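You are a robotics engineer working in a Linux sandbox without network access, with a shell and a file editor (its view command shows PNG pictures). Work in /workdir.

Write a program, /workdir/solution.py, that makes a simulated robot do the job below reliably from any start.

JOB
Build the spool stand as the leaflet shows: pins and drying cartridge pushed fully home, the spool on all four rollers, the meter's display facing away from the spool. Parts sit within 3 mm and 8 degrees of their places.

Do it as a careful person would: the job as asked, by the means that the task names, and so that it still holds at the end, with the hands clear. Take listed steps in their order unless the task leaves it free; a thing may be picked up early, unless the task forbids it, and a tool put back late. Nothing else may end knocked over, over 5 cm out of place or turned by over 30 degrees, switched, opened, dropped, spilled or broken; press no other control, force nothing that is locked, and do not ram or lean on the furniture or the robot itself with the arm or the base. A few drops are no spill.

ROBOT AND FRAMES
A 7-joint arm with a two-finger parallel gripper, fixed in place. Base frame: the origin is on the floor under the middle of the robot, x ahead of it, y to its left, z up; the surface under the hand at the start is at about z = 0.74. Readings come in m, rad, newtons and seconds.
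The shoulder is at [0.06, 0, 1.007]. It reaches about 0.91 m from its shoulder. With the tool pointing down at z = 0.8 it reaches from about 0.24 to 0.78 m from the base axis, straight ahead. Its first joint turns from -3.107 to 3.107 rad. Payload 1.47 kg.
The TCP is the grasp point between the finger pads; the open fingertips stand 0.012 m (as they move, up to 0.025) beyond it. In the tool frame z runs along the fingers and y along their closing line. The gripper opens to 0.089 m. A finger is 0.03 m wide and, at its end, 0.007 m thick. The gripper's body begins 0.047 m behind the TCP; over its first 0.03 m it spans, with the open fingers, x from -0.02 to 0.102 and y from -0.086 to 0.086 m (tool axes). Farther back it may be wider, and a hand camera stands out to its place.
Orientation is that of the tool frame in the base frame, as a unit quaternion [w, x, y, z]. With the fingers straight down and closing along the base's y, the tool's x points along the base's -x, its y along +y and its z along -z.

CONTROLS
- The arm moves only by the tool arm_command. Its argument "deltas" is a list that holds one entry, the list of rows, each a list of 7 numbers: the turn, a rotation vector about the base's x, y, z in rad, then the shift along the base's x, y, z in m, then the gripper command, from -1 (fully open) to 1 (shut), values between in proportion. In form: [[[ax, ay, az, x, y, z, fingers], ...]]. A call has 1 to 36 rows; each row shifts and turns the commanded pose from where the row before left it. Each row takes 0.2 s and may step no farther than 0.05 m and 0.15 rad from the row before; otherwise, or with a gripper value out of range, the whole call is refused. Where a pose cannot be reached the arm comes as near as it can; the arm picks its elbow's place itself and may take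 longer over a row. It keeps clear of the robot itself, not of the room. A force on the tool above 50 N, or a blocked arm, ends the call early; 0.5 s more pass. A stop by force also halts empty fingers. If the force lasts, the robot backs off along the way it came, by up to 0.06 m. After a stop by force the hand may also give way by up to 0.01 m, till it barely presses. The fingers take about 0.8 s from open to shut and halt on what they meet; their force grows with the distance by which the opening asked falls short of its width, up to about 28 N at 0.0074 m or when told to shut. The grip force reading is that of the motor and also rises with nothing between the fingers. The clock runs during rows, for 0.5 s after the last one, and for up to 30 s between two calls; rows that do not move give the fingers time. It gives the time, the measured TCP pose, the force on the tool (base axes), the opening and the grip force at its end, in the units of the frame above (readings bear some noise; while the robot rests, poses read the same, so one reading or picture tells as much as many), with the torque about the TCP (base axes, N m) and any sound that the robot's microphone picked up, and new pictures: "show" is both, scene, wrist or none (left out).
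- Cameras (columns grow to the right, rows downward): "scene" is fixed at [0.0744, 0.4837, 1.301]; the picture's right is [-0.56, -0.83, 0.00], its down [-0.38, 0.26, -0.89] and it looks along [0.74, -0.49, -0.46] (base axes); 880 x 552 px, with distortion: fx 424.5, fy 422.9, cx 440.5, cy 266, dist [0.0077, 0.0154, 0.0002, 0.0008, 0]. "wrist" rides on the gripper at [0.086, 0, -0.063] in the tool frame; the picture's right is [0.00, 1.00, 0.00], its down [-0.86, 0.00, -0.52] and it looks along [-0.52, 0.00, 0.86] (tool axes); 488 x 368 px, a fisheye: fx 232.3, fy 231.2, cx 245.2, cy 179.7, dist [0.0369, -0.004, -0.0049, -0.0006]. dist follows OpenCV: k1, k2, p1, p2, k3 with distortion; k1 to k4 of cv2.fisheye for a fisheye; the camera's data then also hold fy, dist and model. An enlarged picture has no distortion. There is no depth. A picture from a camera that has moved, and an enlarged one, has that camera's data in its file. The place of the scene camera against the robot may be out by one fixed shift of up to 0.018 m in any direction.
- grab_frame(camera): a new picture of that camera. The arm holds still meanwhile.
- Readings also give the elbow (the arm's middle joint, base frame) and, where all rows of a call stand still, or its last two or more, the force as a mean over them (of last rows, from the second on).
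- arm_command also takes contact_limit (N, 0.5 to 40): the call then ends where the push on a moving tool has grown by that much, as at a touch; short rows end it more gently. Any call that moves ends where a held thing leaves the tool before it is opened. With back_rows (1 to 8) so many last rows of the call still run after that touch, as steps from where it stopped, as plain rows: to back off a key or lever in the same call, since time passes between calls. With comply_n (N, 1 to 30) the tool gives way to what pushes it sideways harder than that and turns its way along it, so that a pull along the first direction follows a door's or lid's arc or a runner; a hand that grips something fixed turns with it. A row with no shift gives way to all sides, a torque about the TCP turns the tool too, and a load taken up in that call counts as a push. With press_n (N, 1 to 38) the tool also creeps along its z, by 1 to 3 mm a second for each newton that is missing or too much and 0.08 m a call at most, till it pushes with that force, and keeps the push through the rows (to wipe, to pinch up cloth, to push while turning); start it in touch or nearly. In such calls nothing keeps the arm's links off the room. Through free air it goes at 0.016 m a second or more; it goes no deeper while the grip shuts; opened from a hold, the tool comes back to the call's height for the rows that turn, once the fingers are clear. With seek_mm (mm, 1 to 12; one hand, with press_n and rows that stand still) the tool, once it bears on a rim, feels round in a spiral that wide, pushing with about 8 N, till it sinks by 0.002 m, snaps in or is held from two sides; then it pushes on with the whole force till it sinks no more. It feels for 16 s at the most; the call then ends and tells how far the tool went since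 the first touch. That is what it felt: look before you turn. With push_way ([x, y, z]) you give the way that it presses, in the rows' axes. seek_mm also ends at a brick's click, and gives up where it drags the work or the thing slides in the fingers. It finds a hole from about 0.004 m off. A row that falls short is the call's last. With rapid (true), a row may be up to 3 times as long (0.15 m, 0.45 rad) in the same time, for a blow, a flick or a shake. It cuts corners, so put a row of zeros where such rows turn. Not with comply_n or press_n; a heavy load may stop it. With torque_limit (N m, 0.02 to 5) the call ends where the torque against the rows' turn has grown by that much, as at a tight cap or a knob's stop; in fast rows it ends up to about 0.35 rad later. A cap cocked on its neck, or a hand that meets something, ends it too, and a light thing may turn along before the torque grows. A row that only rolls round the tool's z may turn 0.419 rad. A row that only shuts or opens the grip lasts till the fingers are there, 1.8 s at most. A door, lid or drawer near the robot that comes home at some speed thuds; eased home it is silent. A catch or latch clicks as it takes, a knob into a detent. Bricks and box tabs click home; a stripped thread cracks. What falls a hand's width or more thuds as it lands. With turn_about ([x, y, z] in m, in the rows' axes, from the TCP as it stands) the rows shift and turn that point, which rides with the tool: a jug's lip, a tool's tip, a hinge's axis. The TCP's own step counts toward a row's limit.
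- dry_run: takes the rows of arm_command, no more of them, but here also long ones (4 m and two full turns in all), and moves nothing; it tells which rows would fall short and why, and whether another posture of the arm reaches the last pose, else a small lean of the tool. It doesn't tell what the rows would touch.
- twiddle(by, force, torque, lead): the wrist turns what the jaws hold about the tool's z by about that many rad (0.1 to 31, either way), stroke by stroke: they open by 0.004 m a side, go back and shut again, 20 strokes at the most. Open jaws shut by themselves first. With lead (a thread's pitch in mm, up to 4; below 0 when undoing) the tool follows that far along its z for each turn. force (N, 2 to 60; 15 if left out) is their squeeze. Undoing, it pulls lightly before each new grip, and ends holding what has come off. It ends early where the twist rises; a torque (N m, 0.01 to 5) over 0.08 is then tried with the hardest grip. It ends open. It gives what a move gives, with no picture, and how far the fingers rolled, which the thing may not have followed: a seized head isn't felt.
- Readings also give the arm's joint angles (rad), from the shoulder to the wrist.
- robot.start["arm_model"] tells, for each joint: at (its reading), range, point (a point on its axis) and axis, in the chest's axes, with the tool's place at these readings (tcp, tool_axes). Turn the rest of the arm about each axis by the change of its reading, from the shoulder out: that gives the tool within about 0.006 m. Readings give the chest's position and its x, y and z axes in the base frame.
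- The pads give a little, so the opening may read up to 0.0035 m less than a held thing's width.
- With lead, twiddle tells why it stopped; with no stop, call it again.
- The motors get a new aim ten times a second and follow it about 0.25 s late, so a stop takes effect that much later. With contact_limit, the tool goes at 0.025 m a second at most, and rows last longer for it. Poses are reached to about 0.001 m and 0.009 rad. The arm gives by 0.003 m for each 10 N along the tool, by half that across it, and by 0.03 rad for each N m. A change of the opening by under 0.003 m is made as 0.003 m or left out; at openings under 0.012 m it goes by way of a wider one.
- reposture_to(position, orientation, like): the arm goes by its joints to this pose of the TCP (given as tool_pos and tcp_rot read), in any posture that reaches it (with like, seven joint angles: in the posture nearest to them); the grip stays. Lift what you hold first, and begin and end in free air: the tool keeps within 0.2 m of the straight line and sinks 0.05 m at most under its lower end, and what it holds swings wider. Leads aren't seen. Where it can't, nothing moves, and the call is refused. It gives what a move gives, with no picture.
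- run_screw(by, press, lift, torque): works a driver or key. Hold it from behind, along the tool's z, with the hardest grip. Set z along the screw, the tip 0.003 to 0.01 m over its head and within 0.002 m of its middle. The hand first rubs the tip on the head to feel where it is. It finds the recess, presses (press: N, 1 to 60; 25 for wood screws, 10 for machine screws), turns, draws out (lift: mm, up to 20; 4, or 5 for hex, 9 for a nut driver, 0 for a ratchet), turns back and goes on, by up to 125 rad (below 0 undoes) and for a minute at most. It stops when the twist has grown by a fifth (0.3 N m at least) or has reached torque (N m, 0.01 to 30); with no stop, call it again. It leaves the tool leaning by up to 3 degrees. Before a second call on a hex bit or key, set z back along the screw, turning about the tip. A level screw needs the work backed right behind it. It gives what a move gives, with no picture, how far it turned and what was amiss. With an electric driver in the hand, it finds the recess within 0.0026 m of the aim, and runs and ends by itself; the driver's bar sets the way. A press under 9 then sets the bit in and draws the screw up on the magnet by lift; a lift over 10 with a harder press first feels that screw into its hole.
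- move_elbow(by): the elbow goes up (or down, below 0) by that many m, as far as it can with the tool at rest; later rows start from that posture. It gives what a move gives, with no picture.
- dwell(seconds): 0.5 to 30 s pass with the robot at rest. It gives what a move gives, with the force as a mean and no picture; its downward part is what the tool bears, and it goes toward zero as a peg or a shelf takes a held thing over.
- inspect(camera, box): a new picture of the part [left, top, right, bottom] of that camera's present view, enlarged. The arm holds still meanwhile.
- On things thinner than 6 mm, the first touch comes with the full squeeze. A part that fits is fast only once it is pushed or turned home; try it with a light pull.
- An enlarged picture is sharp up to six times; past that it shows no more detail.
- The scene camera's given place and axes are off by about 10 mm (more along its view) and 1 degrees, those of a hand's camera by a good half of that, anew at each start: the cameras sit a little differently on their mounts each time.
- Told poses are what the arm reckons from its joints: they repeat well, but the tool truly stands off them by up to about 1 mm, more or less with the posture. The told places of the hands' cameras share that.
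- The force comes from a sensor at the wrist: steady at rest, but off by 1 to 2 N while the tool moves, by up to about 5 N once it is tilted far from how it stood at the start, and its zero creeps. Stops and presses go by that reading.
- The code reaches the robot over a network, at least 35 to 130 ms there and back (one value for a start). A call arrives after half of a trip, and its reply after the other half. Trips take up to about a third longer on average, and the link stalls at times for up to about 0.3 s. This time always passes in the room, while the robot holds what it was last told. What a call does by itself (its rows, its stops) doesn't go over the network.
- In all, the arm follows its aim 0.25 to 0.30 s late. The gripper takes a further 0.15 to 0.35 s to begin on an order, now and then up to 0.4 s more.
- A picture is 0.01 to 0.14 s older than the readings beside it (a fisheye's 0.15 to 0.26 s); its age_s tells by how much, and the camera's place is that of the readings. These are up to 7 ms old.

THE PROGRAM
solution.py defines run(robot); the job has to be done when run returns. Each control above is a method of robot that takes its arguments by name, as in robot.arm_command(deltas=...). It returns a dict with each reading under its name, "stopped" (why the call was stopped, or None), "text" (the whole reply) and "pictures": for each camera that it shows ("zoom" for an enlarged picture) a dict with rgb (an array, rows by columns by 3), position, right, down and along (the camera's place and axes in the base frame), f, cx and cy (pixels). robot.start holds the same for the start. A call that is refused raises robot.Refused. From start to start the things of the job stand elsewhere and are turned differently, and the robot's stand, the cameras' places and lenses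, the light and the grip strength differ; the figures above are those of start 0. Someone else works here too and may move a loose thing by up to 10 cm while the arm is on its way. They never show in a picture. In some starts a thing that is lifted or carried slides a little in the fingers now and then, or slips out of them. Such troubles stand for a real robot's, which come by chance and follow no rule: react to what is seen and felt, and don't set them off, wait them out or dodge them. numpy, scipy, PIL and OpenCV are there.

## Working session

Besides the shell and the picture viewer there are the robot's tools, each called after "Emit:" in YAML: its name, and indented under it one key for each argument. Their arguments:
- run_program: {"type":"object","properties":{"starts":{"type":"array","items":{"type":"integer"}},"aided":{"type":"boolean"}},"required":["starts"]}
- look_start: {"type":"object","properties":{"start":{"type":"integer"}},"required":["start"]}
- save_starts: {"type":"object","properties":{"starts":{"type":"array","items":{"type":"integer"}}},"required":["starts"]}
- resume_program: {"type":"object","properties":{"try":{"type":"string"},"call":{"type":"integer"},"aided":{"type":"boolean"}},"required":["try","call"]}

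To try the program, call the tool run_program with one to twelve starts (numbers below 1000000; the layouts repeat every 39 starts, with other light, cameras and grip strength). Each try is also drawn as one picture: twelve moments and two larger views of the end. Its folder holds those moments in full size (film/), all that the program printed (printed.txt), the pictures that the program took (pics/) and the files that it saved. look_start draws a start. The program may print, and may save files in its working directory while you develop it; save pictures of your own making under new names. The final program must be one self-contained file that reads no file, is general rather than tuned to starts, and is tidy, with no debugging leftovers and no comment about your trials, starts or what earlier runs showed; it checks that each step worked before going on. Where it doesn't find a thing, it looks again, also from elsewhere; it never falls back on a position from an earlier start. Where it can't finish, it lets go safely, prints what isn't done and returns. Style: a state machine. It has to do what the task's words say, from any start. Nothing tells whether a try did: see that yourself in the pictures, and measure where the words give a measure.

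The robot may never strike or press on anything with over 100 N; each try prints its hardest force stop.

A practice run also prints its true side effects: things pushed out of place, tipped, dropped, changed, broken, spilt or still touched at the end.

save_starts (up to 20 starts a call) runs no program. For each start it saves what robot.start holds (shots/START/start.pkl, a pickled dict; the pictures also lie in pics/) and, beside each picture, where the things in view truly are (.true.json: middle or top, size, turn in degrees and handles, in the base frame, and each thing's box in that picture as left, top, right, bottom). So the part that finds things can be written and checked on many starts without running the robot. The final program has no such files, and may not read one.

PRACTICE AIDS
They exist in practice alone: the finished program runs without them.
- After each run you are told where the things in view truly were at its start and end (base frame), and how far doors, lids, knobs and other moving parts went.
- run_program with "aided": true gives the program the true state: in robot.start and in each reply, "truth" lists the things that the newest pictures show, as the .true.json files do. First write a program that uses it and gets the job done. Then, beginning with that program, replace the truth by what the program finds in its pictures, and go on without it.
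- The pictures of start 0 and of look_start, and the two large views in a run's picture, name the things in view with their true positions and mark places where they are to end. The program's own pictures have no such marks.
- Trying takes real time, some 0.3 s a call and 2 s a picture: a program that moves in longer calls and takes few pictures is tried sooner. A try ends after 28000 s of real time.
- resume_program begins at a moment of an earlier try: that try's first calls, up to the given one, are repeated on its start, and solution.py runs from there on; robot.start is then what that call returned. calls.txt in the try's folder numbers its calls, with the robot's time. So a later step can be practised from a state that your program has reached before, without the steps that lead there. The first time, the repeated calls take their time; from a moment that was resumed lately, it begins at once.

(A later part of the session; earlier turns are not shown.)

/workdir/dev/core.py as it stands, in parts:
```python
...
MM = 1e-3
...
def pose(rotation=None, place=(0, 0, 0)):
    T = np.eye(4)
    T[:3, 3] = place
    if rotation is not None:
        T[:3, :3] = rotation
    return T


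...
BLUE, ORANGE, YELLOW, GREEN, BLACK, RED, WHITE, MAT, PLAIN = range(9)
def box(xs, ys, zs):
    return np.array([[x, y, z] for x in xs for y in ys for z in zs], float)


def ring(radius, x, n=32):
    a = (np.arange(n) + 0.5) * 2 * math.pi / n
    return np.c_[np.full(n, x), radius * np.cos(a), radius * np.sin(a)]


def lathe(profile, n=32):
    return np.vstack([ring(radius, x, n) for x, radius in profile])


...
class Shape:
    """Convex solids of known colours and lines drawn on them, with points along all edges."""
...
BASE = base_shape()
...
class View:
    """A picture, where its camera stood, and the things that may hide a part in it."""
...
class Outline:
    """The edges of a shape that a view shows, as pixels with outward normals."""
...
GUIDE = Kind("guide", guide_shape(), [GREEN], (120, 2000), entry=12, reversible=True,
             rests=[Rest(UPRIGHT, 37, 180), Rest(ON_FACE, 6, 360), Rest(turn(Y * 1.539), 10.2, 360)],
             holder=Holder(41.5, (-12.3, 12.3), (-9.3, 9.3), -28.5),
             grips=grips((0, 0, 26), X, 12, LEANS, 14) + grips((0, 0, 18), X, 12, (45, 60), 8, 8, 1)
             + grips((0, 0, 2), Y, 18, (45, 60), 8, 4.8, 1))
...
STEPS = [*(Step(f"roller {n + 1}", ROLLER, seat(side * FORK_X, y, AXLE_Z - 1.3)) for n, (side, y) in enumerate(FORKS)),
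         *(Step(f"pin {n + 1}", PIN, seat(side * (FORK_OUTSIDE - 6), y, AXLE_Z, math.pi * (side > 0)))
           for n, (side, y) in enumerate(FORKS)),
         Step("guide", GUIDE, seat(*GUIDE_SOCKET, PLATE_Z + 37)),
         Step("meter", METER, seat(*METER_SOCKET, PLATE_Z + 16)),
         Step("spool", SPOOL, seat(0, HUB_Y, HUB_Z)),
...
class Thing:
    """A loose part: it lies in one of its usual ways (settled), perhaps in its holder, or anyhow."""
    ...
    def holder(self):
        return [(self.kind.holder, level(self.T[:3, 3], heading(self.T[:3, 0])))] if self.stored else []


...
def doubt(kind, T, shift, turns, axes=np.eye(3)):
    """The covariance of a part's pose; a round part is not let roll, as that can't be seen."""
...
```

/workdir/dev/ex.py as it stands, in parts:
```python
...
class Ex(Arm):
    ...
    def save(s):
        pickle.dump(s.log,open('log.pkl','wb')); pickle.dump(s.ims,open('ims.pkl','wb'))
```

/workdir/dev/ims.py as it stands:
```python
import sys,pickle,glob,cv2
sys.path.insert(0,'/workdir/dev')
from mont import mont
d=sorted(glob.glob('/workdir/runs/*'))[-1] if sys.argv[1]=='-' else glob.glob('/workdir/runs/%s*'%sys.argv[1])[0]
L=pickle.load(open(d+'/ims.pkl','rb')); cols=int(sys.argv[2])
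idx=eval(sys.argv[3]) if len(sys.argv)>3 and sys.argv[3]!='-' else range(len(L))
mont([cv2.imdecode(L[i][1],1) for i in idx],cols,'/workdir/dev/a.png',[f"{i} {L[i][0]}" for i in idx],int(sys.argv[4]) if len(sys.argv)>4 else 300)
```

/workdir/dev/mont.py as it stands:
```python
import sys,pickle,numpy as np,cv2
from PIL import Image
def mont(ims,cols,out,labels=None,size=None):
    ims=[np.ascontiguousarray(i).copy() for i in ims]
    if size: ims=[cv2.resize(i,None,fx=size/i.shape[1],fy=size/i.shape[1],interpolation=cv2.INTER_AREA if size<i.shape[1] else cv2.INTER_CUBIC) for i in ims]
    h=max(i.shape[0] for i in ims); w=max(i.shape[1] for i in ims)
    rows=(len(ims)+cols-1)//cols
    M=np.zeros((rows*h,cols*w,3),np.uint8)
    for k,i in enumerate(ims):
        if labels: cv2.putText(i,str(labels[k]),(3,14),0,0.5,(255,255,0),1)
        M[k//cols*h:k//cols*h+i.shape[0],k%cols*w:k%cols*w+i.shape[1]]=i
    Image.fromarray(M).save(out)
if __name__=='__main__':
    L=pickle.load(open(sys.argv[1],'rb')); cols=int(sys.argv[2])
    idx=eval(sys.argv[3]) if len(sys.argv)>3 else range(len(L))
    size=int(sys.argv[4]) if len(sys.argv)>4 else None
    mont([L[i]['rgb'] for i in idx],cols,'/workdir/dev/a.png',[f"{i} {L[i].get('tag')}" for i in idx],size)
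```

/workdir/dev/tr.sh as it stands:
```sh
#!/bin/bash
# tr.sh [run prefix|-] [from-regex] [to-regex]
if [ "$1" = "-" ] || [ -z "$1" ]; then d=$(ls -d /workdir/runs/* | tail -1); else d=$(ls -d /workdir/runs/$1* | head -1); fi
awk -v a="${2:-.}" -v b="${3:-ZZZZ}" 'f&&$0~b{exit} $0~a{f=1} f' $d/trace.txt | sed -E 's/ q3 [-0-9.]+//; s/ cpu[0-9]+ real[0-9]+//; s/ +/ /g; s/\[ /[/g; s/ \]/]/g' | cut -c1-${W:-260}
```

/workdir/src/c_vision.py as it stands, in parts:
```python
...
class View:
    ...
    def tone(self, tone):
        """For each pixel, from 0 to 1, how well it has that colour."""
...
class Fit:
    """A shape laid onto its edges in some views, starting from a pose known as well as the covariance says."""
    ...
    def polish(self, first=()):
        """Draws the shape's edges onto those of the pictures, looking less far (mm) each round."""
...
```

```bash
cd /workdir && W=200 dev/tr.sh - . "reach roller 1" | grep -v "^ c"; W=200 dev/tr.sh - "reach guide" | head -120
```

```text
== locate None c0
 #0 find_base base [467.7 -75.9 739.7] [0. 0. -93.] d [-1. -0.3 -0.3 0.4 -0.1 52.8] m1.05 s0.84 c0.98 seen1.00 = 1.33
== calibrate None c3
 #1 calibrate base [467. -68.7 739.2] [0.2 -0.5 -92.8] d [-0.7 7.2 -0.8 -9.4 -2.2 3.8] m1.12 s0.84 c1.00 seen1.00 = 1.34
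 #2 calibrate base [463.2 -73.5 739.2] [0.5 -0.1 -92.8] d [-4.5 2.4 -0.8 -1.5 -9.4 -32.5] m0.84 s0.77 c1.00 seen1.00 = 1.27
 #3 calibrate base [467.2 -78.2 739.] [0.2 0.3 -92.9] d [-0.5 -2.3 -1. 4.9 -3.1 36.7] m0.73 s0.77 c0.99 seen1.00 = 1.26
 #4 calibrate base [472.6 -75.3 739.4] [-0.3 0.2 -92.8] d [4.9 0.6 -0.6 4.5 5.7 -32.1] m0.88 s0.81 c0.99 seen1.00 = 1.31
 #5 calibrate base [468.3 -73.4 740.] [0.1 -0.1 -92.9] d [0.2 0. 0. -1.7 -1.5 1.2] m1.53 s0.84 c1.00 seen1.00 = 1.34
 #6 calibrate base [468.1 -73.5 740.] [0.1 -0. -93.] d [-0.1 -0.1 -0. -0.2 -1.7 -0.5] m1.58 s0.77 c1.00 seen1.00 = 1.27
 #7 calibrate base [468.1 -73.4 739.8] [0. -0.1 -93.] d [-0.1 0. -0.2 -2.3 -0.5 -0.8] m1.60 s0.76 c0.99 seen1.00 = 1.26
 #8 calibrate base [468.2 -73.2 740.2] [0. -0. -92.9] d [0. 0.1 0.2 -0.1 -0.7 -34.8] m0.80 s0.82 c0.99 seen1.00 = 1.31
== survey None c12
 #9 find_base base [469.8 -73. 740.4] [-0. 0. -92.9] d [-0.9 -0.2 0.4 0.3 -0. -50.1] m1.08 s0.85 c0.99 seen1.00 = 1.35
 leaflet [730. 50. 740.] [0. 0. -90.]
 #13 identify spool [600.4 187.9 827.2] [-0. 0. 92.1] d [-0.2 -2.4 -0.3 -0.1 -0. 71.1] m0.79 s0.90 c0.67 seen0.94 = 1.23
 settled True stored True others [(np.float64(1.22), 87), (np.float64(0.98), 70), (np.float64(0.9), 70), (np.float64(0.62), 22)]
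 #14 identify cartridge [505.1 -228.3 775.9] [0. 0. 73.4] d [0.2 -0.3 -0.1 -0. 0. 24.9] m0.78 s0.87 c0.11 seen0.99 = 0.93
 settled True stored True others [(np.float64(0.94), 35), (np.float64(0.94), 36), (np.float64(0.59), 28), (np.float64(0.65), 31)]
 #15 identify roller [387.2 -194.6 763.6] [0. -0. 92.1] d [0.5 0.3 -0. 0. 0. -67.4] m1.13 s0.96 c0.99 seen0.95 = 1.45
 settled True stored True others [(np.float64(1.45), 24), (np.float64(1.22), 15), (np.float64(1.16), 15), (np.float64(0.57), 6)]
 #16 identify roller [387.3 58. 763.6] [-0. 0. 91.2] d [0.1 1. -0. -0. -0. -14.6] m1.46 s0.95 c0.88 seen0.95 = 1.39
 settled True stored True others [(np.float64(1.39), 24), (np.float64(1.13), 15), (np.float64(1.12), 15), (np.float64(0.52), 6)]
 #17 identify roller [331.1 -196.5 763.6] [0. 0. 92.1] d [-1.3 -0.9 -0. -0. 0. 2.1] m1.62 s0.95 c0.99 seen0.95 = 1.45
 settled True stored True others [(np.float64(1.44), 24), (np.float64(1.2), 15), (np.float64(1.2), 15), (np.float64(0.59), 6)]
 #18 identify roller [331.1 57.2 763.6] [0. 0. 91.1] d [0.4 -0.9 -0. -0. 0. -15.5] m1.44 s0.94 c0.85 seen0.95 = 1.37
 settled True stored True others [(np.float64(1.36), 24), (np.float64(1.11), 15), (np.float64(1.08), 15), (np.float64(0.51), 6)]
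 #19 identify pin [389. -263.7 763.5] [0. -0. 92.4] d [0.6 0.1 -0. 0. 0. 76.4] m1.52 s0.93 c1.00 seen1.00 = 1.43
 settled True stored True others [(np.float64(1.12), 7), (np.float64(1.1), 7), (np.float64(1.0), 8), (np.float64(0.95), 23)]
 #20 identify pin [332.8 -265.5 763.5] [0. -0. 92.3] d [0.8 0. -0.1 0. 0. 75.4] m1.46 s0.93 c1.00 seen1.00 = 1.43
 settled True stored True others [(np.float64(1.43), 23), (np.float64(1.1), 7), (np.float64(1.1), 7), (np.float64(1.0), 8)]
 #21 identify pin [386.3 127.2 763.5] [0. -0. -89.2] d [-0.8 0. -0. -0. -0. -20.9] m1.60 s0.92 c0.92 seen1.00 = 1.38
 settled True stored True others [(np.float64(1.05), 23), (np.float64(1.04), 8), (np.float64(1.03), 8), (np.float64(0.96), 7)]
 #22 identify pin [330.1 126.4 763.5] [0. -0. -89.2] d [-0.6 0. -0. -0. -0. -21.2] m1.65 s0.93 c0.98 seen1.00 = 1.42
 settled True stored True others [(np.float64(1.09), 8), (np.float64(1.09), 8), (np.float64(1.08), 24), (np.float64(1.03), 7)]
 #23 identify guide [441.7 -386.3 781.5] [0. 0. 103.3] d [0. 0.4 0. -0. 0. -82.4] m1.48 s0.60 c0.95 seen0.89 = 1.08
 settled True stored True others [(np.float64(1.07), 41), (np.float64(1.12), 41), (np.float64(1.12), 42), (np.float64(0.91), 37)]
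 #24 identify meter [599.9 -402.7 756.] [-0. -0. 32.3] d [0.2 -0.5 -0. -0. -0. 74.9] m0.99 s0.84 c1.00 seen1.00 = 1.34
 settled True stored False others [(np.float64(1.34), 16), (np.float64(1.17), 16), (np.float64(1.17), 16), (np.float64(1.16), 16)]
 #25 identify meter [600.1 -402.6 755.8] [-0. -0. 32.2] d [-0.1 0.4 0.9 -0.3 -0.2 72.9] m1.17 s0.78 c0.92 seen1.00 = 1.24
 settled True stored False others [(np.float64(1.23), 16), (np.float64(1.02), 16), (np.float64(0.99), 16), (np.float64(0.95), 17)]
 display False 1.0 0.24734236
== choose None c51
== reach guide c123
 c124 t278 1 [532.6 -98.2 848.7] e [0.5 -0.5 -0.2] 4 F [-0.7, 0.0, -0.4] w23.6 q7 1.4 
 c125 t281 11 [441.9 -386.7 869.4] e [0.2 -0.4 0.7] 5 F [-0.5, 0.2, -0.4] w23.6 q7 0.5 
 #67 refit guide [441.7 -386. 781.5] [0. 0. 102.2] d [0. 0.3 0. -0. 0.1 -88.3] m1.26 s0.75 c0.91 seen0.88 = 1.21
== grasp guide c126
 c127 t284 6 [441.8 -386.1 818.7] e [0.1 -0.1 -0.] 5 F [-0.8, 0.0, -0.3] w23.6 q7 0.5 
 c128 t286 1 [441.9 -386.1 818.8] e [0.2 -0.1 0.1] 5 F [-0.7, 0.0, 0.0] w12.0 q7 0.5 
 c129 t287 6 [442.2 -386.5 859.2] e [0.5 -0.5 0.5] 5 F [-0.7, 0.1, -0.4] w12.0 q7 0.5 
== carry guide c129 held [0. -0. 37.2] [180. 0. 180.]
 c130 t290 12 [392.7 -39.7 862.6] e [0. 0. -0.] 2 F [-0.4, 0.0, -0.4] w12.0 q7 1.5 
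 #68 sight_held guide [392.7 -39.8 825.2] [0.1 0. 87.3] d [0. 0. -0.2 1.8 1.3 0.5] m1.09 s0.76 c0.44 seen0.69 = 0.99
 #69 sight_held guide [392.9 -38.9 824.] [0.6 -0.3 87.4] d [0.2 0.9 -1.4 7.8 9.6 2.3] m1.13 s0.92 c0.58 seen0.72 = 1.21
 #70 sight_base base [468.6 -73. 740.] [0. -0. -92.9] d [0.5 0.5 0. -0.1 -0.2 -0.7] m1.62 s0.88 c1.00 seen0.53 = 1.38
== align guide c131 held [-0.9 -0.1 38.6] [-179.4 0.4 179.9]
 c132 t293 3 [393.2 -40.1 844.3] e [0.5 -0.3 0.2] 9 F [-0.3, 0.0, -0.3] w12.0 q7 1.5 
 #71 sight_held guide [394.1 -39.4 805.8] [-0.1 -0.1 86.9] d [0.1 0. 0.1 -0.2 5.8 0.7] m1.02 s0.97 c0.51 seen0.72 = 1.23
 #72 sight_held guide [394. -39.7 806.2] [0.1 -0.4 87.1] d [0. -0.3 0.5 3.5 7.6 3.1] m1.25 s0.96 c0.50 seen0.72 = 1.21
 #73 sight_base base [468.8 -72.5 739.9] [0. -0. -92.7] d [0.1 0.5 -0.1 -0.6 -0.5 2.2] m0.86 s0.86 c0.99 seen0.26 = 1.36
== lower_in guide c133 held [-0.9 -0.2 38.5] [-179.1 0.4 179.8]
 c134 t295 3 [392.4 -39.5 841.1] e [0. 0. 0.3] 8 F [-0.4, 0.0, -0.4] w12.0 q7 1.5 
 c135 t297 6 [392.9 -39.7 836.4] e [0.5 -0.2 -0.] 8 F [-0.6, 0.2, 0.0] w12.0 q7 1.5 STOP
 c136 t301 3 [392.6 -39.8 825.8] e [0.2 -0.3 -10.6] 13 F [-0.9, 0.1, 0.2] w12.0 q7 1.5 STOP the tool went since the first touch: [-0.0006, 0.0, -0.0106] stopped in row 3: it sank and bears again, or i
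 #74 sight_base base [468.8 -72.8 739.9] [0. -0. -92.6] d [0. -0.3 -0.1 -0.5 -0.1 -33.3] m0.55 s0.92 c0.99 seen0.20 = 1.41
 #75 sight_held guide [393.2 -38.8 787.5] [0.5 -0.5 87.] d [-0. 0. 0.2 -1.4 3.4 0.2] m0.86 s0.92 c0.42 seen0.59 = 1.13
 #76 sight_held guide [393.2 -38.9 788.5] [0.8 -3.3 87.1] d [-0.1 -0.1 1.1 -90.9 13.8 1.6] m1.16 s0.91 c0.45 seen0.59 = 1.14
== release guide c137 held [-1. -0.2 38.3] [-178.9 0.3 179.8]
 c138 t303 1 [392.8 -39.8 825.8] e [0.2 0. 0.] 0 F [-0.6, 0.1, -0.4] w24.0 q7 1.5 
 c139 t305 6 [392.2 -40.2 876.] e [0.2 -0.3 0.2] 2 F [-0.5, 0.0, -0.5] w24.0 q7 1.5 
== check guide c139
 #77 sight_base base [468.3 -73. 740.] [0. -0. -92.8] d [-0.5 -0.2 -0. -0.3 -0.3 -2.] m0.58 s0.92 c1.00 seen0.19 = 1.42
 #78 sight_part guide [392.9 -39.9 788.1] [0.1 0.1 -92.8] d [0. -0.6 -0.3 2.2 -2.4 -0.] m1.21 s0.70 c0.56 seen0.89 = 0.98
== choose guide c140
== reach meter c140
 c141 t307 1 [391.9 -40. 875.9] e [-0.1 -0.1 0.1] 0 F [-0.5, 0.1, -0.6] w27.1 q7 1.5 
 c142 t311 19 [600.4 -402.7 875.8] e [0.3 -0.1 0.] 6 F [-0.5, 0.2, -0.6] w27.1 q7 -1.2 
 c143 t314 3 [600. -402.6 829.2] e [-0.1 -0. 0.2] 6 F [-0.8, -0.1, -0.3] w27.1 q7 -1.2 
 #79 refit meter [599.9 -402.6 755.6] [0. -0. -147.7] d [-0.2 -0. -0.1 -0.2 0.1 1.7] m1.52 s0.92 c0.94 seen1.00 = 1.39
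== grasp meter c144
 c145 t317 5 [600.1 -402.3 778.5] e [0.2 0.3 -0.4] 7 F [-0.2, 0.2, -0.1] w27.1 q7 -1.2 
 c146 t318 1 [600.1 -402.7 779.7] e [0.2 -0.1 0.8] 6 F [-0.6, -0.1, 0.0] w13.9 q7 -1.2 
 c147 t320 6 [600.2 -402.3 819.1] e [0.3 0.3 0.2] 6 F [-0.4, -0.1, -0.3] w13.9 q7 -1.2 
== carry meter c147 held [-0. 0. 23.2] [180. 0. 180.]
 c148 t324 15 [292.8 -72.9 823.6] e [-0.2 0.2 -0.1] 5 F [-0.8, 0.1, -0.4] w13.9 q7 -1.9 
 c149 t329 4 [390.2 -96.9 823.6] e [0.2 0.4 -0.1] 6 F [-0.5, 0.0, -0.5] w13.9 q7 -1.8 
 #80 sight_held meter [390.1 -97. 800.] [0. -0.4 -92.6] d [-0. 0.1 -0.3 -1.1 -0.5 0.9] m0.85 s0.64 c0.47 seen0.69 = 0.88
 #81 sight_held meter [390.1 -97.9 799.4] [-0.1 -1. -92.5] d [-0.1 -0.9 -1. -11.8 2.2 1.9] m0.85 s0.79 c0.56 seen0.69 = 1.07
 #82 sight_base base [468. -72.9 740.1] [-0. -0. -92.7] d [-0.3 0.2 0.1 -0.1 0.1 0.2] m1.02 s0.83 c0.99 seen0.32 = 1.33
== align meter c150 held [-0.9 -0.1 24.2] [179.9 0.7 179.9]
 c151 t332 3 [389.5 -96.7 804.7] e [-0.3 -0.2 -0.2] 3 F [-0.4, -0.2, -0.4] w13.9 q7 -1.8 
 #83 sight_held meter [389.4 -97.2 780.3] [-0.1 0.4 -92.5] d [-0. 0. -0.1 5.2 -0.5 0.1] m0.48 s0.99 c0.29 seen0.45 = 1.14
 #84 sight_held meter [389.1 -102.9 782.7] [0. 5.1 -92.3] d [-0.3 -5.6 2.2 -51.8 0.3 3.3] m0.83 s0.67 c0.85 seen0.61 = 1.09
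 #85 sight_base base [468.1 -72.9 740.] [-0. -0. -92.7] d [0.1 -0.1 -0. -0. 0. 0.3] m0.29 s0.95 c1.00 seen0.08 = 1.45
== lower_in meter c152 held [-0.8 -0.1 24.4] [179.9 0.4 179.9]
 c153 t334 3 [389.6 -96.6 801.9] e [-0.3 -0.1 -0.] 7 F [-0.5, 0.0, -0.6] w13.9 q7 -1.8 
 c154 t336 7 [389.9 -96.9 797.5] e [-0. -0.4 0.] 7 F [-0.1, -0.4, 0.0] w13.9 q7 -1.8 STOP
 c155 t347 3 [385.5 -95.1 791.5] e [-4.4 1.4 -6.] 21 F [0.3, -0.3, -0.2] w13.9 q7 -1.8 STOP the tool went since the first touch: [-0.0045, 0.0018, 0.0001] stopped in row 3: it sank and bears again, or
 #86 sight_base base [464.3 -72.6 740.1] [-0. -0. -94.1] d [-3.8 0.3 0.1 -0.1 0.1 -23.7] m0.12 s0.95 c1.00 seen0.06 = 1.45
 #87 sight_held meter [385.3 -95.9 767.2] [-0.3 -0.4 -93.9] d [0. 0. 0. -0. -0. 0.1] m0.35 s1.00 c0.25 seen0.16 = 1.13
 #88 sight_held meter [384. -104.8 776.1] [1. -16.7 -93.2] d [-1.3 -8.9 8.9 -8.3 -23. 17.1] m0.39 s0.52 c0.42 seen0.36 = 0.73
== release meter c156 held [-0.8 -0.1 24.3] [179.9 0.4 179.9]
 c157 t349 1 [385.4 -94.8 791.4] e [-0.1 0.3 -0.1] 0 F [-0.5, -0.1, -0.3] w26.0 q7 -1.8 
 c158 t351 5 [385.1 -94.6 841.6] e [-0.6 0.6 0.1] 0 F [-0.4, -0.1, -0.3] w26.0 q7 -1.8 
== check meter c158
 #89 sight_base base [464.1 -72.3 740.1] [-0. -0. -94.1] d [-0.1 0.3 0.1 -0.4 0.4 -0.4] m0.28 s0.97 c1.00 seen0.08 = 1.47
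 #90 sight_part meter [385.1 -94.4 767.8] [0.1 -0.1 -93.8] d [-0.2 0.3 0.1 -1.3 -1.8 6.2] m1.49 s0.88 c0.73 seen0.95 = 1.24
== choose meter c159
== reach spool c159
 c160 t353 1 [385.1 -94.7 841.4] e [-0.6 0.5 -0.1] 0 F [-0.5, -0.1, -0.3] w55.9 q7 -1.8 
 c161 t357 15 [562.1 177.4 930.6] e [-0.2 1.4 -0.3] 6 F [-0.8, 0.0, -0.2] w55.9 q7 0.4 
 c162 t359 2 [600. 187.9 929.8] e [-0.4 0. -1.1] 6 F [-0.3, -0.2, -0.1] w55.9 q7 0.5 
 #91 refit spool [600.3 188.1 827.1] [-0. 0. 92.1] d [-0.2 0.2 -0.2 0. 0. 1.] m1.31 s0.88 c0.71 seen1.00 = 1.24
== grasp spool c163
 c164 t362 6 [600.1 188.5 881.] e [-0.2 0.4 0.2] 7 F [-0.5, -0.2, -0.2] w55.9 q7 0.5 
 c165 t364 1 [600. 188.5 880.9] e [-0.3 0.4 0.1] 6 F [-0.5, -0.1, -0.2] w43.9 q7 0.5 
 c166 t366 6 [600.2 188.5 920.6] e [-0.1 0.4 -0.2] 7 F [-0.7, -0.2, -3.6] w43.9 q7 0.5 
== carry spool c166 held [-0. 0. 53.7] [180. -0. -90.]
 c167 t369 11 [488.7 -74. 942.2] e [-0.4 0. -0.3] 3 F [-0.5, -0.2, -3.5] w43.9 q7 -0.1 
 #92 sight_held spool [488.7 -73.9 888.7] [0. 0.2 86.] d [0. 0. 0.2 -4.9 0.4 1.4] m1.10 s0.85 c0.75 seen0.99 = 1.23
 #93 sight_held spool [488.7 -73.9 888.7] [-32. 0.3 85.9] d [0.1 0. 0.2 -5.5 0.4 1.1] m1.11 s0.85 c0.75 seen0.99 = 1.23
 #94 sight_base base [464.9 -72.8 740.] [0. 0. -94.1] d [0.7 -0.5 0. 0. -0. -0.7] m0.81 s0.76 c0.97 seen0.26 = 1.25
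== align spool c168 held [0. -0. 53.5] [180. -0.3 -90.1]
 c169 t372 3 [489.7 -74. 921.4] e [-0.1 0.9 -0.7] 3 F [-0.6, 0.1, -3.3] w43.9 q7 -0.1 
 #95 sight_held spool [489.9 -73.9 868.] [0.1 0.2 86.] d [0.2 -0. 0.1 0.4 -0. -0.4] m1.15 s0.78 c0.72 seen0.99 = 1.14
 #96 sight_held spool [489.9 -73.9 868.1] [8.1 0.2 85.9] d [0.2 0. 0.1 0.5 -0. -1.3] m1.23 s0.78 c0.72 seen0.99 = 1.14
 #97 sight_base base [464.6 -72.9 740.] [0. 0. -94.2] d [-0.2 -0.1 0. 0. -0. -1.1] m0.77 s0.83 c0.99 seen0.23 = 1.32
== lower_in spool c170 held [0.2 -0.1 53.4] [180. -0.3 -90.1]
 c171 t374 3 [489.2 -74.9 918.3] e [-0.2 0.1 -0.7] 4 F [-0.6, -0.3, -3.2] w43.9 q7 -0.1 
 c172 t376 6 [489.1 -74.9 913.9] e [-0.3 0.1 -0.1] 4 F [-0.5, 0.0, -3.4] w43.9 q7 -0.1 
 c173 t378 5 [489.3 -75. 907.4] e [-0.1 0. -0.] 4 F [-0.6, -0.1, -2.6] w43.9 q7 -0.1 STOP
 #98 sight_base base [464.6 -72.8 740.1] [0. 0. -94.2] d [-0. 0. 0.1 0. -0. -0.1] m0.76 s0.90 c1.00 seen0.22 = 1.40
 #99 sight_held spool [489.5 -74.9 854.1] [0. 0.1 86.] d [0. 0. 0. 0.7 -0.1 0.] m1.09 s0.80 c0.71 seen0.99 = 1.15
 #100 sight_held spool [489.5 -74.8 854.] [-32. 0.1 85.9] d [0. 0.1 -0. 1.2 -0.1 2.3] m1.21 s0.85 c0.70 seen0.99 = 1.20
== release spool c174 held [0.2 -0.1 53.3] [180. -0.2 -90.1]
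 c175 t381 1 [489.3 -75. 907.5] e [-0.1 0. 0.1] 4 F [-0.7, -0.3, 0.2] w55.9 q7 -0.1 
 c176 t382 6 [489.3 -75.5 957.5] e [-0.1 -0.3 0.1] 4 F [-0.7, -0.3, -0.1] w55.9 q7 -0.1 
== check spool c176
 #101 sight_base base [464.7 -73.1 740.] [-0. -0. -94.1] d [0.1 -0.3 0. -0. 0. -33.2] m0.52 s0.90 c0.99 seen0.26 = 1.40
 #102 sight_part spool [489.8 -75.1 853.7] [-0. 0.2 -94.1] d [0.1 -0.2 -2. 2.8 -0.2 0.4] m1.26 s0.88 c0.68 seen1.00 = 1.22
== choose spool c177
== reach cartridge c177
 c178 t385 1 [489.2 -75.4 957.2] e [-0.2 -0.2 -0.2] 4 F [-0.6, -0.4, -0.2] w34.0 q7 -0.1 
 c179 t389 20 [403.4 -227.8 957.2] e [-0.2 -0.2 -0.2] 6 F [-0.5, 0.0, 0.2] w34.0 q7 1.0 
 c180 t396 5 [490.6 -277.1 837.6] e [-0.1 -0.4 -0.2] 6 F [-0.8, -0.2, 0.1] w34.0 q7 1.1 
 #103 refit cartridge [504.6 -228.2 775.5] [0. 0. 73.5] d [-0.5 0.2 -0.4 -0. 0. -69.1] m0.55 s0.87 c0.47 seen0.73 = 1.10
== grasp cartridge c181
 c182 t400 6 [493.4 -263.6 788.7] e [-0.6 0.5 -0.4] 5 F [-0.5, 0.1, 0.2] w34.0 q7 1.0 
 c183 t401 1 [494.1 -264.4 788.9] e [0.1 -0.3 -0.2] 5 F [-0.2, -0.1, 0.3] w23.6 q7 1.0 
 c184 t403 6 [494.1 -263.8 828.9] e [0.1 0.3 -0.2] 5 F [-0.5, -0.1, -0.8] w23.6 q7 1.1 
== carry cartridge c184 held [-32.7 0. 22.8] [-180. -15. -180.]
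 c185 t406 8 [388.2 -137.6 941.9] e [-0.4 0.6 -0.1] 5 F [-0.5, 0.3, -0.7] w23.6 q7 0.9 
 c186 t409 4 [433.1 -155.4 920.6] e [0.5 -1.5 1.9] 11 F [-4.2, -1.3, 3.6] w24.0 q7 1.0 STOP
== carry cartridge c186 held [-32.7 0. 22.8] [-180. -15. -180.]
 c187 t411 6 [389.3 -138.2 943.] e [0.6 -0. -0.7] 6 F [-0.7, 0.2, -0.5] w24.0 q7 0.9 
 c188 t414 4 [430.9 -154.3 921.7] e [1.4 -1.6 0.4] 14 F [-1.9, -0.4, 1.5] w24.0 q7 1.0 STOP
== carry cartridge c188 held [-32.7 0. 22.8] [-180. -15. -180.]
 c189 t416 6 [390.6 -138.3 919.9] e [1.9 -0.1 -1.4] 7 F [-0.7, 0.3, -0.2] w24.0 q7 0.9 
 c190 t418 4 [418.8 -149.9 912.2] e [-1.3 -0.5 0.7] 17 F [-2.8, -0.5, 1.4] w24.0 q7 0.9 STOP
== carry cartridge c190 held [-32.7 0. 22.8] [-180. -15. -180.]
 c191 t420 6 [387.8 -137.7 935.7] e [-0.9 0.5 -0.8] 7 F [-0.8, 0.1, -0.7] w24.0 q7 0.9 
 c192 t423 4 [426.7 -152.8 918.5] e [0.3 -1.1 -0.2] 11 F [-2.0, -1.1, 1.2] w24.0 q7 1.0 STOP
```

```bash
cd /workdir && python3 dev/ims.py - 4 "[14,23,26,67,69,80,81,83,87,90,92,103]" 330 && python3 -c "
from PIL import Image; import glob
f=sorted(glob.glob('runs/020_start0/film/*')); print(f)
im=Image.open('runs/020_start0/film.png'); im.crop((0,400,1280,1000)).save('dev/b.png')"
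```

```text
['runs/020_start0/film/00_0s.png', 'runs/020_start0/film/01_19s.png', 'runs/020_start0/film/02_54s.png', 'runs/020_start0/film/03_80s.png', 'runs/020_start0/film/04_106s.png', 'runs/020_start0/film/05_140s.png', 'runs/020_start0/film/06_180s.png', 'runs/020_start0/film/07_218s.png', 'runs/020_start0/film/08_260s.png', 'runs/020_start0/film/09_307s.png', 'runs/020_start0/film/10_389s.png', 'runs/020_start0/film/11_443s.png']
```

View /workdir/dev/a.png

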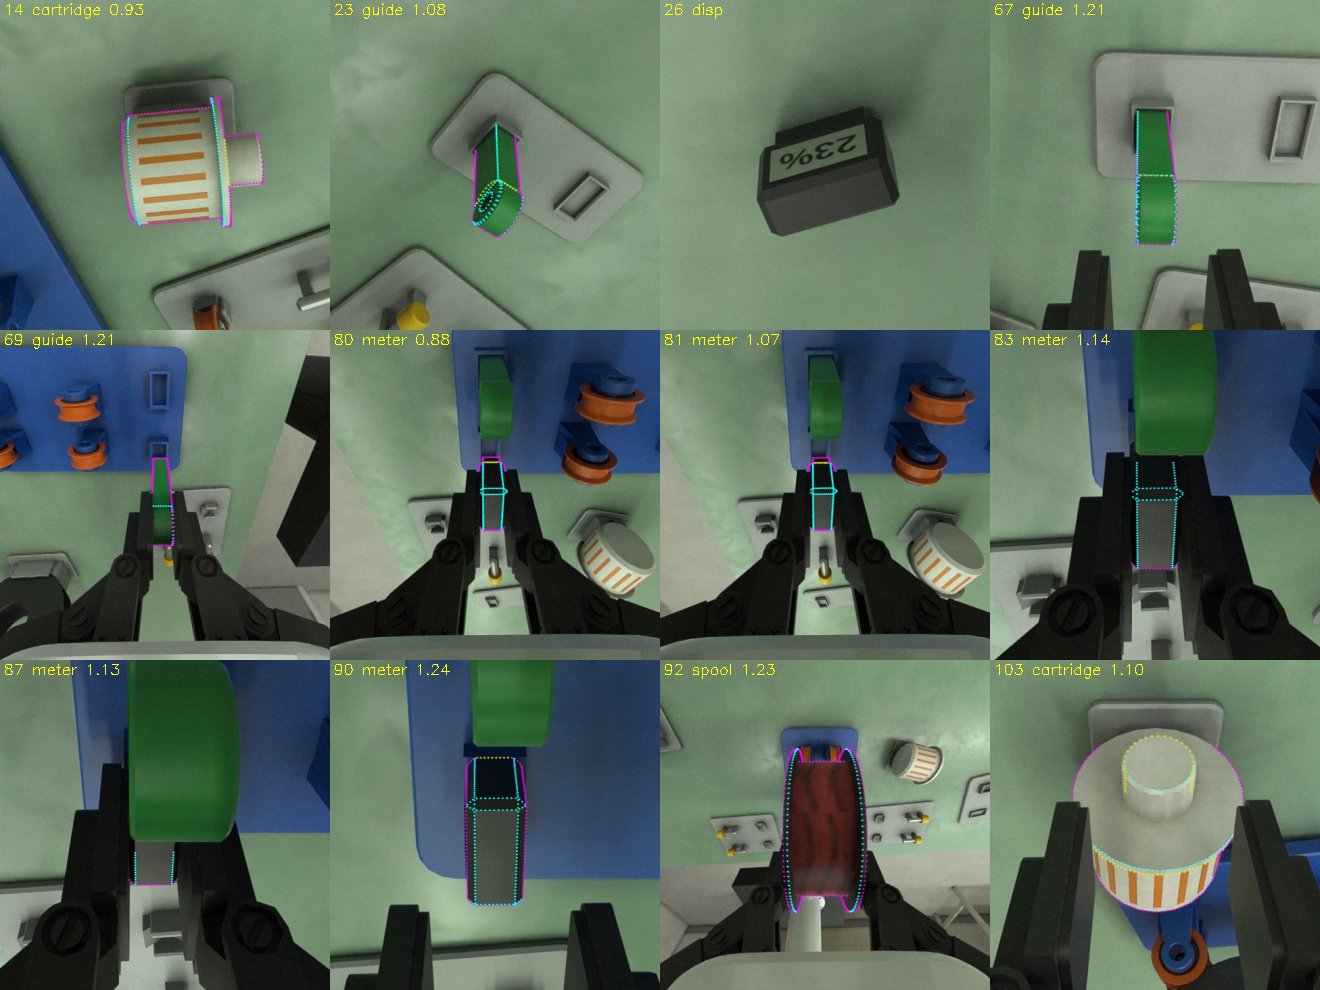

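View /workdir/dev/b.png

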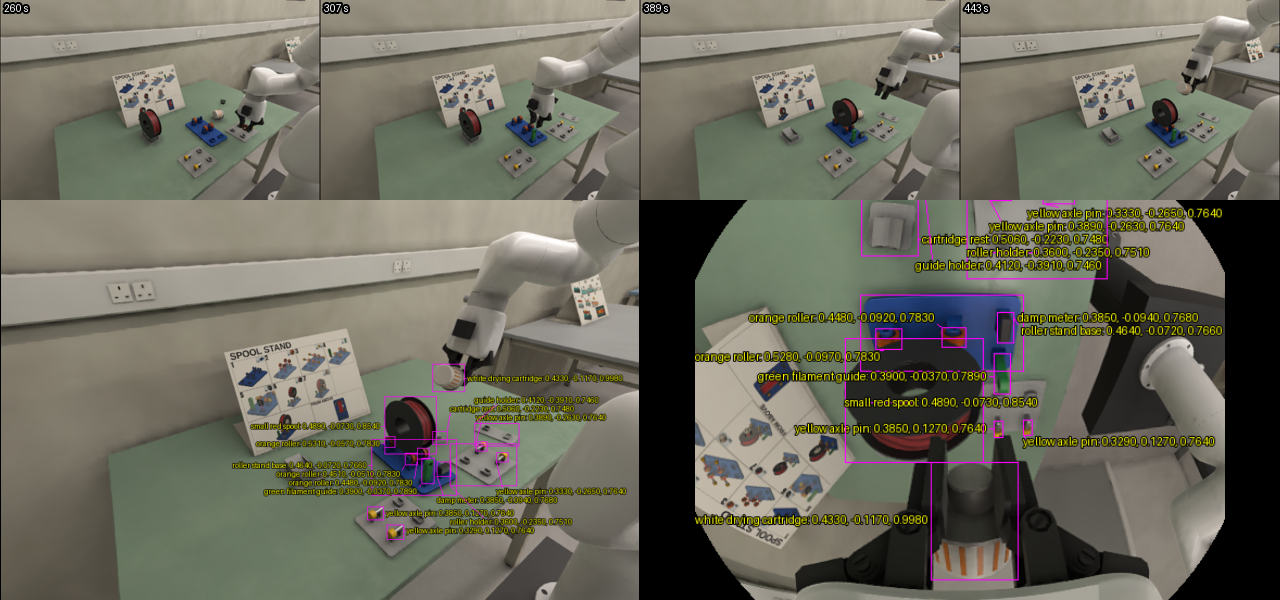

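```bash
cd /workdir && cat > dev/rv.py <<'E'
import sys,pickle,glob
sys.path.insert(0,'/workdir/dev')
from core import *
from mont import mont
np.set_printoptions(suppress=True,precision=2,linewidth=170)
def show(T): return f"{np.round(T[:3,3]*1e3,1)} {np.round(Rotation.from_matrix(T[:3,:3]).as_euler('xyz',True),1)}"
def P(x,y,z,rx=0,ry=0,rz=0): return pose(Rotation.from_euler('xyz',[rx,ry,rz],True).as_matrix(),np.array([x,y,z])*MM)
class Run:
    def __init__(s,r):
        s.d=sorted(glob.glob('/workdir/runs/*'))[-1] if r=='-' else glob.glob('/workdir/runs/%s*'%r)[0]
        s.L=pickle.load(open(s.d+'/views.pkl','rb'))
    def at(s,i):
        c,n,p,g,m,r=s.L[i]; p=dict(p); p['rgb']=cv2.imdecode(p['rgb'],1); return View(p,g,m,r)
    def idx(s,k): return max(i for i,e in enumerate(s.L) if e[1]<=k)
    def view(s,k): return s.at(s.idx(k))
def draw(v,shape,T,others=(),k=3,crop=True):
    im=cv2.resize(np.clip(v.rgb,0,255).astype(np.uint8),None,fx=k,fy=k,interpolation=cv2.INTER_CUBIC); o=Outline(v,shape,T,others)
    u=(o.pixels+.5)*k-.5
    for p,b in zip(u,o.outer): cv2.circle(im,tuple(np.round(p*16).astype(int).tolist()),16,(255,0,255) if b else (0,255,255),-1,cv2.LINE_AA,4)
    if crop:
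        c=(u.min(0)+u.max(0))/2; h=int((u.max(0)-u.min(0)).max()*.6); im=cv2.getRectSubPix(im,(2*h,2*h),tuple(c.tolist()))
    return im
E
cat > dev/t7.py <<'E'
from rv import *
R=Run('020'); ims=[]
for k,T in ((23,P(441.7,-386.1,781.5,0,0,101.5)),(67,P(441.7,-386.1,781.5,0,0,101.5)),(68,P(392.7,-39.8,825.4,0,0,87.3))):
    v=R.view(k); v.rgb=np.clip(v.rgb*1.6,0,255); ims.append(draw(v,GUIDE.shape,T))
mont(ims,3,'/workdir/dev/a.png',['','',''],620)
E
cd dev && python3 t7.py; python3 - <<'E'
import json
for t in json.load(open('/workdir/shots/0/pics/000_scene.true.json'))['things']:
    if 'guide' in t['name'] or 'meter' in t['name'] or 'cartr' in t['name']: print(t)
E
```

```text
{'name': 'white drying cartridge', 'centre': [0.505, -0.227, 0.776], 'size': [0.058, 0.058, 0.059], 'yaw': 73.0, 'tilt': 90, 'foot_top_z': [0.747, 0.805], 'box': [584, 300, 617, 328]}
{'name': 'green filament guide', 'centre': [0.441, -0.385, 0.782], 'size': [0.022, 0.012, 0.074], 'yaw': -79.0, 'tilt': 0, 'foot_top_z': [0.745, 0.818], 'box': [665, 287, 680, 316]}
{'name': 'damp meter', 'centre': [0.6, -0.402, 0.756], 'size': [0.032, 0.014, 0.032], 'yaw': -148.0, 'tilt': 0, 'foot_top_z': [0.74, 0.772], 'box': [606, 274, 621, 288]}
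{'name': 'cartridge rest', 'centre': [0.506, -0.223, 0.748], 'size': [0.054, 0.052, 0.016], 'yaw': -107.0, 'tilt': 0, 'foot_top_z': [0.74, 0.756], 'box': [581, 322, 615, 337]}
```

View /workdir/dev/a.png

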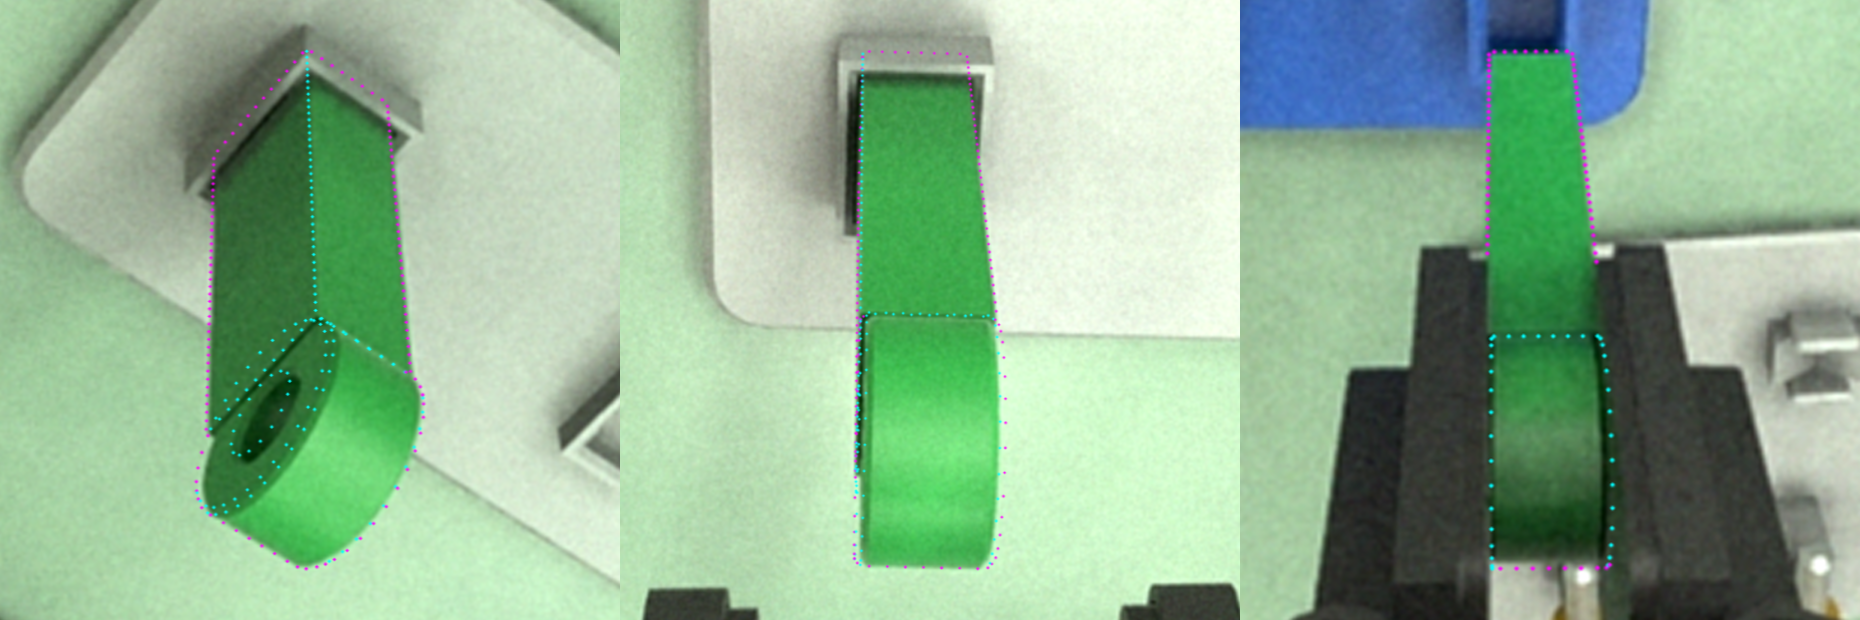

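```bash
cd /workdir/dev && cat > t8.py <<'E'
from rv import *
R=Run('020')
def guide(p):
    h,c,r,hole,top,foot,fc=p
    eye=lathe([(-h,r-c),(-h+c,r),(h-c,r),(h,r-c)])[:,[1,0,2]]+[0,0,26]
    lines=[(ring(hole,s*h,16)[:,[1,0,2]]+[0,0,26],Y*s) for s in(-1,1)]
    post=np.vstack([box((-9,9),(-6,6),(foot+fc,top)),box((-9+fc,9-fc),(-6+fc,6-fc),(foot,))])
    return Shape([(GREEN,post),(GREEN,eye)],lines)
def cost(shape,cases,kind):
    tot=[]
    for v,T,others,sl in cases:
        f=Fit(v,shape,T,doubt(kind,T,*sl),others).polish(); tot.append(f.sharp)
    return tot
def opt(make,p,steps,cases,kind):
    p=np.array(p,float); best=cost(make(p),cases,kind); print(p,np.array(best))
    for it in range(2):
        for i,s in enumerate(steps):
            for d in (s,-s):
                while True:
                    q=p.copy(); q[i]+=d
                    try: c=cost(make(q),cases,kind)
                    except Exception: break
                    if sum(c)>sum(best)+.004: p,best=q,c
                    else: break
        print(p,np.array(best))
    return p
if __name__=='__main__':
    T=P(441.7,-386.1,781.5,0,0,101.5); B=P(468.3,-73,740,0,0,-92.8); t=(1,[.1,.1,1]); h=(.3,.3)
    hold=Thing(GUIDE,T,True,True).holder()
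    cases=[([R.view(23)],T,hold,t),([R.view(67)],T,hold,t),([R.view(68)],P(392.7,-39.8,825.4,0,0,87.3),[],h),([R.view(71)],P(394.1,-40.1,807.1,-.1,-.1,86.9),[],h),([R.view(78)],B@STEPS[8].seat,[(BASE,B)],t)]
    opt(guide,[5.5,.4,11,4,19.5,-37,.5],[.2,.2,.2,.3,.5,.3,.25],cases,GUIDE)
E
time python3 t8.py
```

```text
[  5.5   0.4  11.    4.   19.5 -37.    0.5] [0.91 0.88 0.71 0.82 0.84]
[  5.3   0.6  11.    4.3  19.5 -37.3   0.5] [0.87 0.88 0.86 0.82 0.86]
[  5.5   0.6  11.    4.   20.  -37.3   0. ] [0.9  0.93 0.78 0.89 0.93]
real	0m5.646s
user	0m5.726s
sys	0m0.095s
```

```bash
cd /workdir/dev && cat > t9.py <<'E'
from rv import *
R=Run('020'); ims=[]
for v in (R.at(5),R.at(6),R.at(7),R.view(14),R.view(103),R.view(80)):
    v.tone(WHITE); h,s,val=v.maps['hsv']
    ims+= [np.clip(v.rgb,0,255).astype(np.uint8)]
    ims+= [(np.dstack([v.tone(WHITE)]*3)*255).astype(np.uint8)]
v=R.view(14); v.tone(WHITE); H=v.maps['hsv']
for x,y in((200,235),(260,215),(260,280),(365,240),(260,170),(260,325),(250,135),(420,440),(400,100),(400,350)): print((x,y),H[:,y-2:y+3,x-2:x+3].mean((1,2)))
mont(ims,4,'/workdir/dev/a.png',['']*12,330)
E
python3 t9.py
```

```text
(200, 235) [83.7   0.15  0.66]
(260, 215) [82.89  0.16  0.62]
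(260, 280) [93.23  0.13  0.83]
(365, 240) [87.69  0.15  0.66]
(260, 170) [64.2   0.34  0.39]
(260, 325) [38.28  0.47  0.6 ]
(250, 135) [84.83  0.18  0.17]
(420, 440) [107.9    0.11   0.59]
(400, 100) [116.5    0.21   0.54]
(400, 350) [114.12   0.17   0.61]
```

View /workdir/dev/a.png

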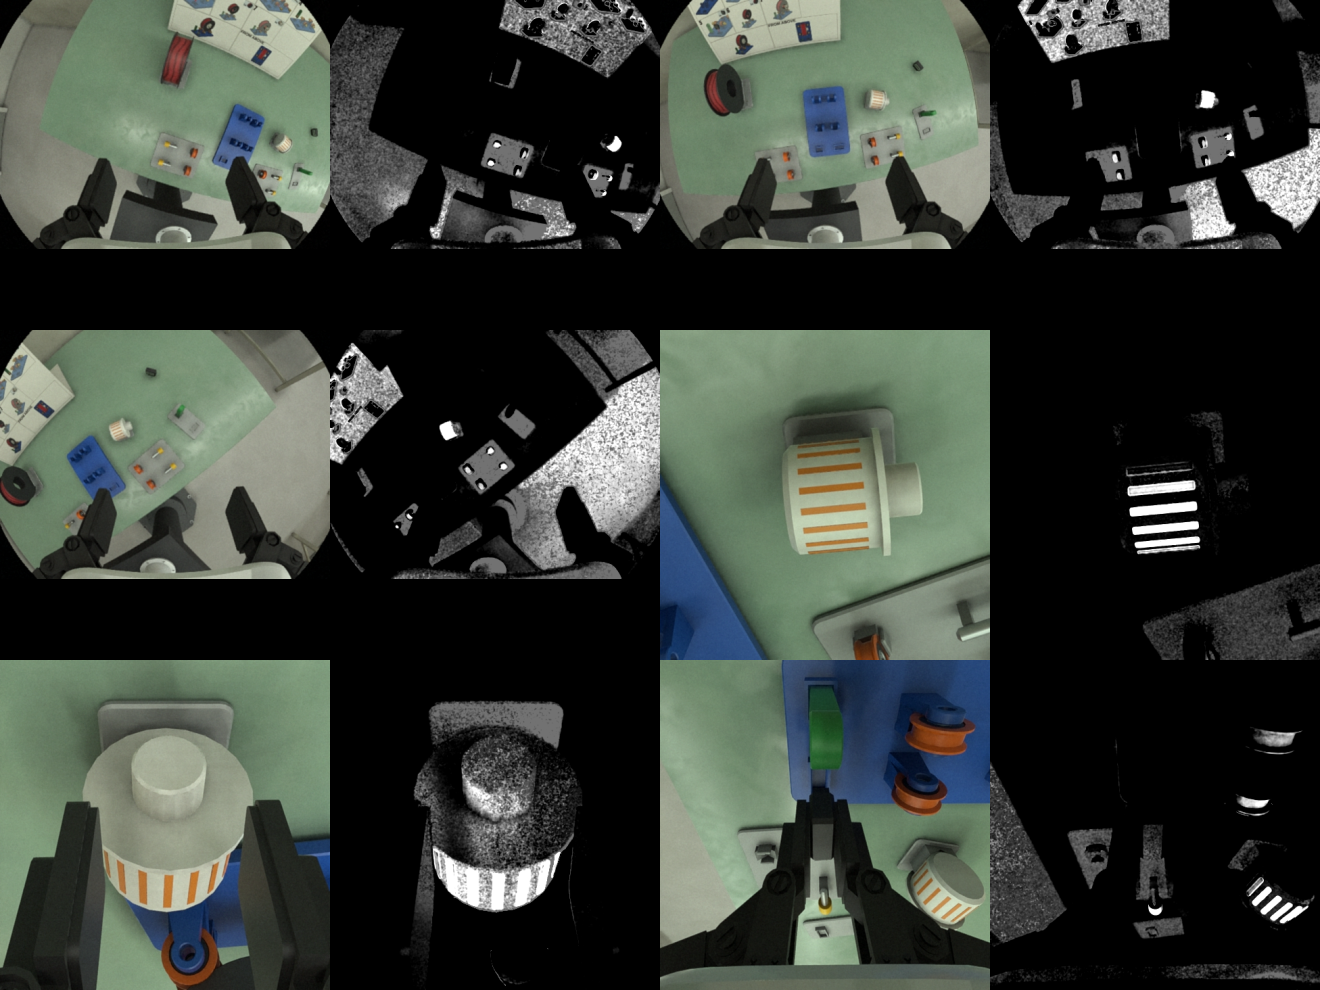

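```bash
cd /workdir/dev && cat > t10.py <<'E'
from rv import *
R=Run('020')
for i,(c,n,p,g,m,r) in enumerate(R.L):
    if i<12 or i%3==0:
        im=cv2.imdecode(p['rgb'],1).astype(float)
        extra=''
        if im.shape[0]!=im.shape[1]:
            w=im[358:366,200:290].mean((0,1)); extra=f"body {w[1]:.0f} {w[0]/w[1]:.3f} {w[2]/w[1]:.3f}"
        print(i,n,'g %.2f r/g %.3f b/g %.3f'%(g[1],g[0]/g[1],g[2]/g[1]),'mean',im.mean((0,1)).round(),extra)
E
python3 t10.py
```

```text
0 0 g 1.08 r/g 0.935 b/g 0.967 mean [106. 111.  99.] body 117 1.020 0.920
1 1 g 1.12 r/g 0.937 b/g 0.968 mean [ 93. 106. 103.] 
2 1 g 1.04 r/g 0.934 b/g 0.965 mean [ 99. 111. 108.] 
3 1 g 0.93 r/g 0.906 b/g 0.940 mean [112. 122. 119.] 
4 1 g 1.07 r/g 0.928 b/g 0.963 mean [ 98. 109. 105.] 
5 9 g 1.15 r/g 0.928 b/g 0.966 mean [102. 104.  93.] body 113 1.010 0.880
6 9 g 1.06 r/g 0.935 b/g 0.968 mean [109. 114. 102.] body 123 1.017 0.922
7 9 g 1.04 r/g 0.936 b/g 0.966 mean [114. 117. 105.] body 138 1.018 0.899
8 13 g 1.04 r/g 0.910 b/g 0.951 mean [ 99. 104.  92.] 
9 14 g 1.00 r/g 0.895 b/g 0.932 mean [121. 127. 116.] 
10 15 g 1.01 r/g 0.925 b/g 0.949 mean [131. 128. 114.] 
11 16 g 1.06 r/g 0.903 b/g 0.943 mean [120. 117. 105.] 
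12 17 g 1.03 r/g 0.918 b/g 0.943 mean [122. 119. 104.] 
15 20 g 0.92 r/g 0.906 b/g 0.929 mean [136. 136. 119.] 
18 23 g 1.03 r/g 0.901 b/g 0.936 mean [120. 130. 113.] 
21 27 g 1.28 r/g 0.920 b/g 0.959 mean [98. 94. 82.] 
24 33 g 1.11 r/g 0.938 b/g 0.972 mean [51. 58. 70.] 
27 38 g 1.11 r/g 0.935 b/g 0.968 mean [82. 92. 90.] 
30 45 g 1.03 r/g 0.937 b/g 0.971 mean [ 65.  73. 112.] 
33 51 g 1.24 r/g 0.938 b/g 0.976 mean [58. 66. 71.] 
36 57 g 1.10 r/g 0.933 b/g 0.958 mean [118. 113.  97.] 
39 63 g 0.89 r/g 0.913 b/g 0.965 mean [71. 75. 89.] 
42 68 g 1.15 r/g 0.936 b/g 0.968 mean [74. 82. 82.] 
45 77 g 1.16 r/g 0.935 b/g 0.963 mean [78. 91. 93.] 
48 83 g 1.11 r/g 0.921 b/g 0.953 mean [63. 73. 72.] 
51 91 g 1.15 r/g 0.923 b/g 0.963 mean [95. 97. 84.] 
54 98 g 1.25 r/g 0.912 b/g 0.953 mean [79. 75. 69.] 
```

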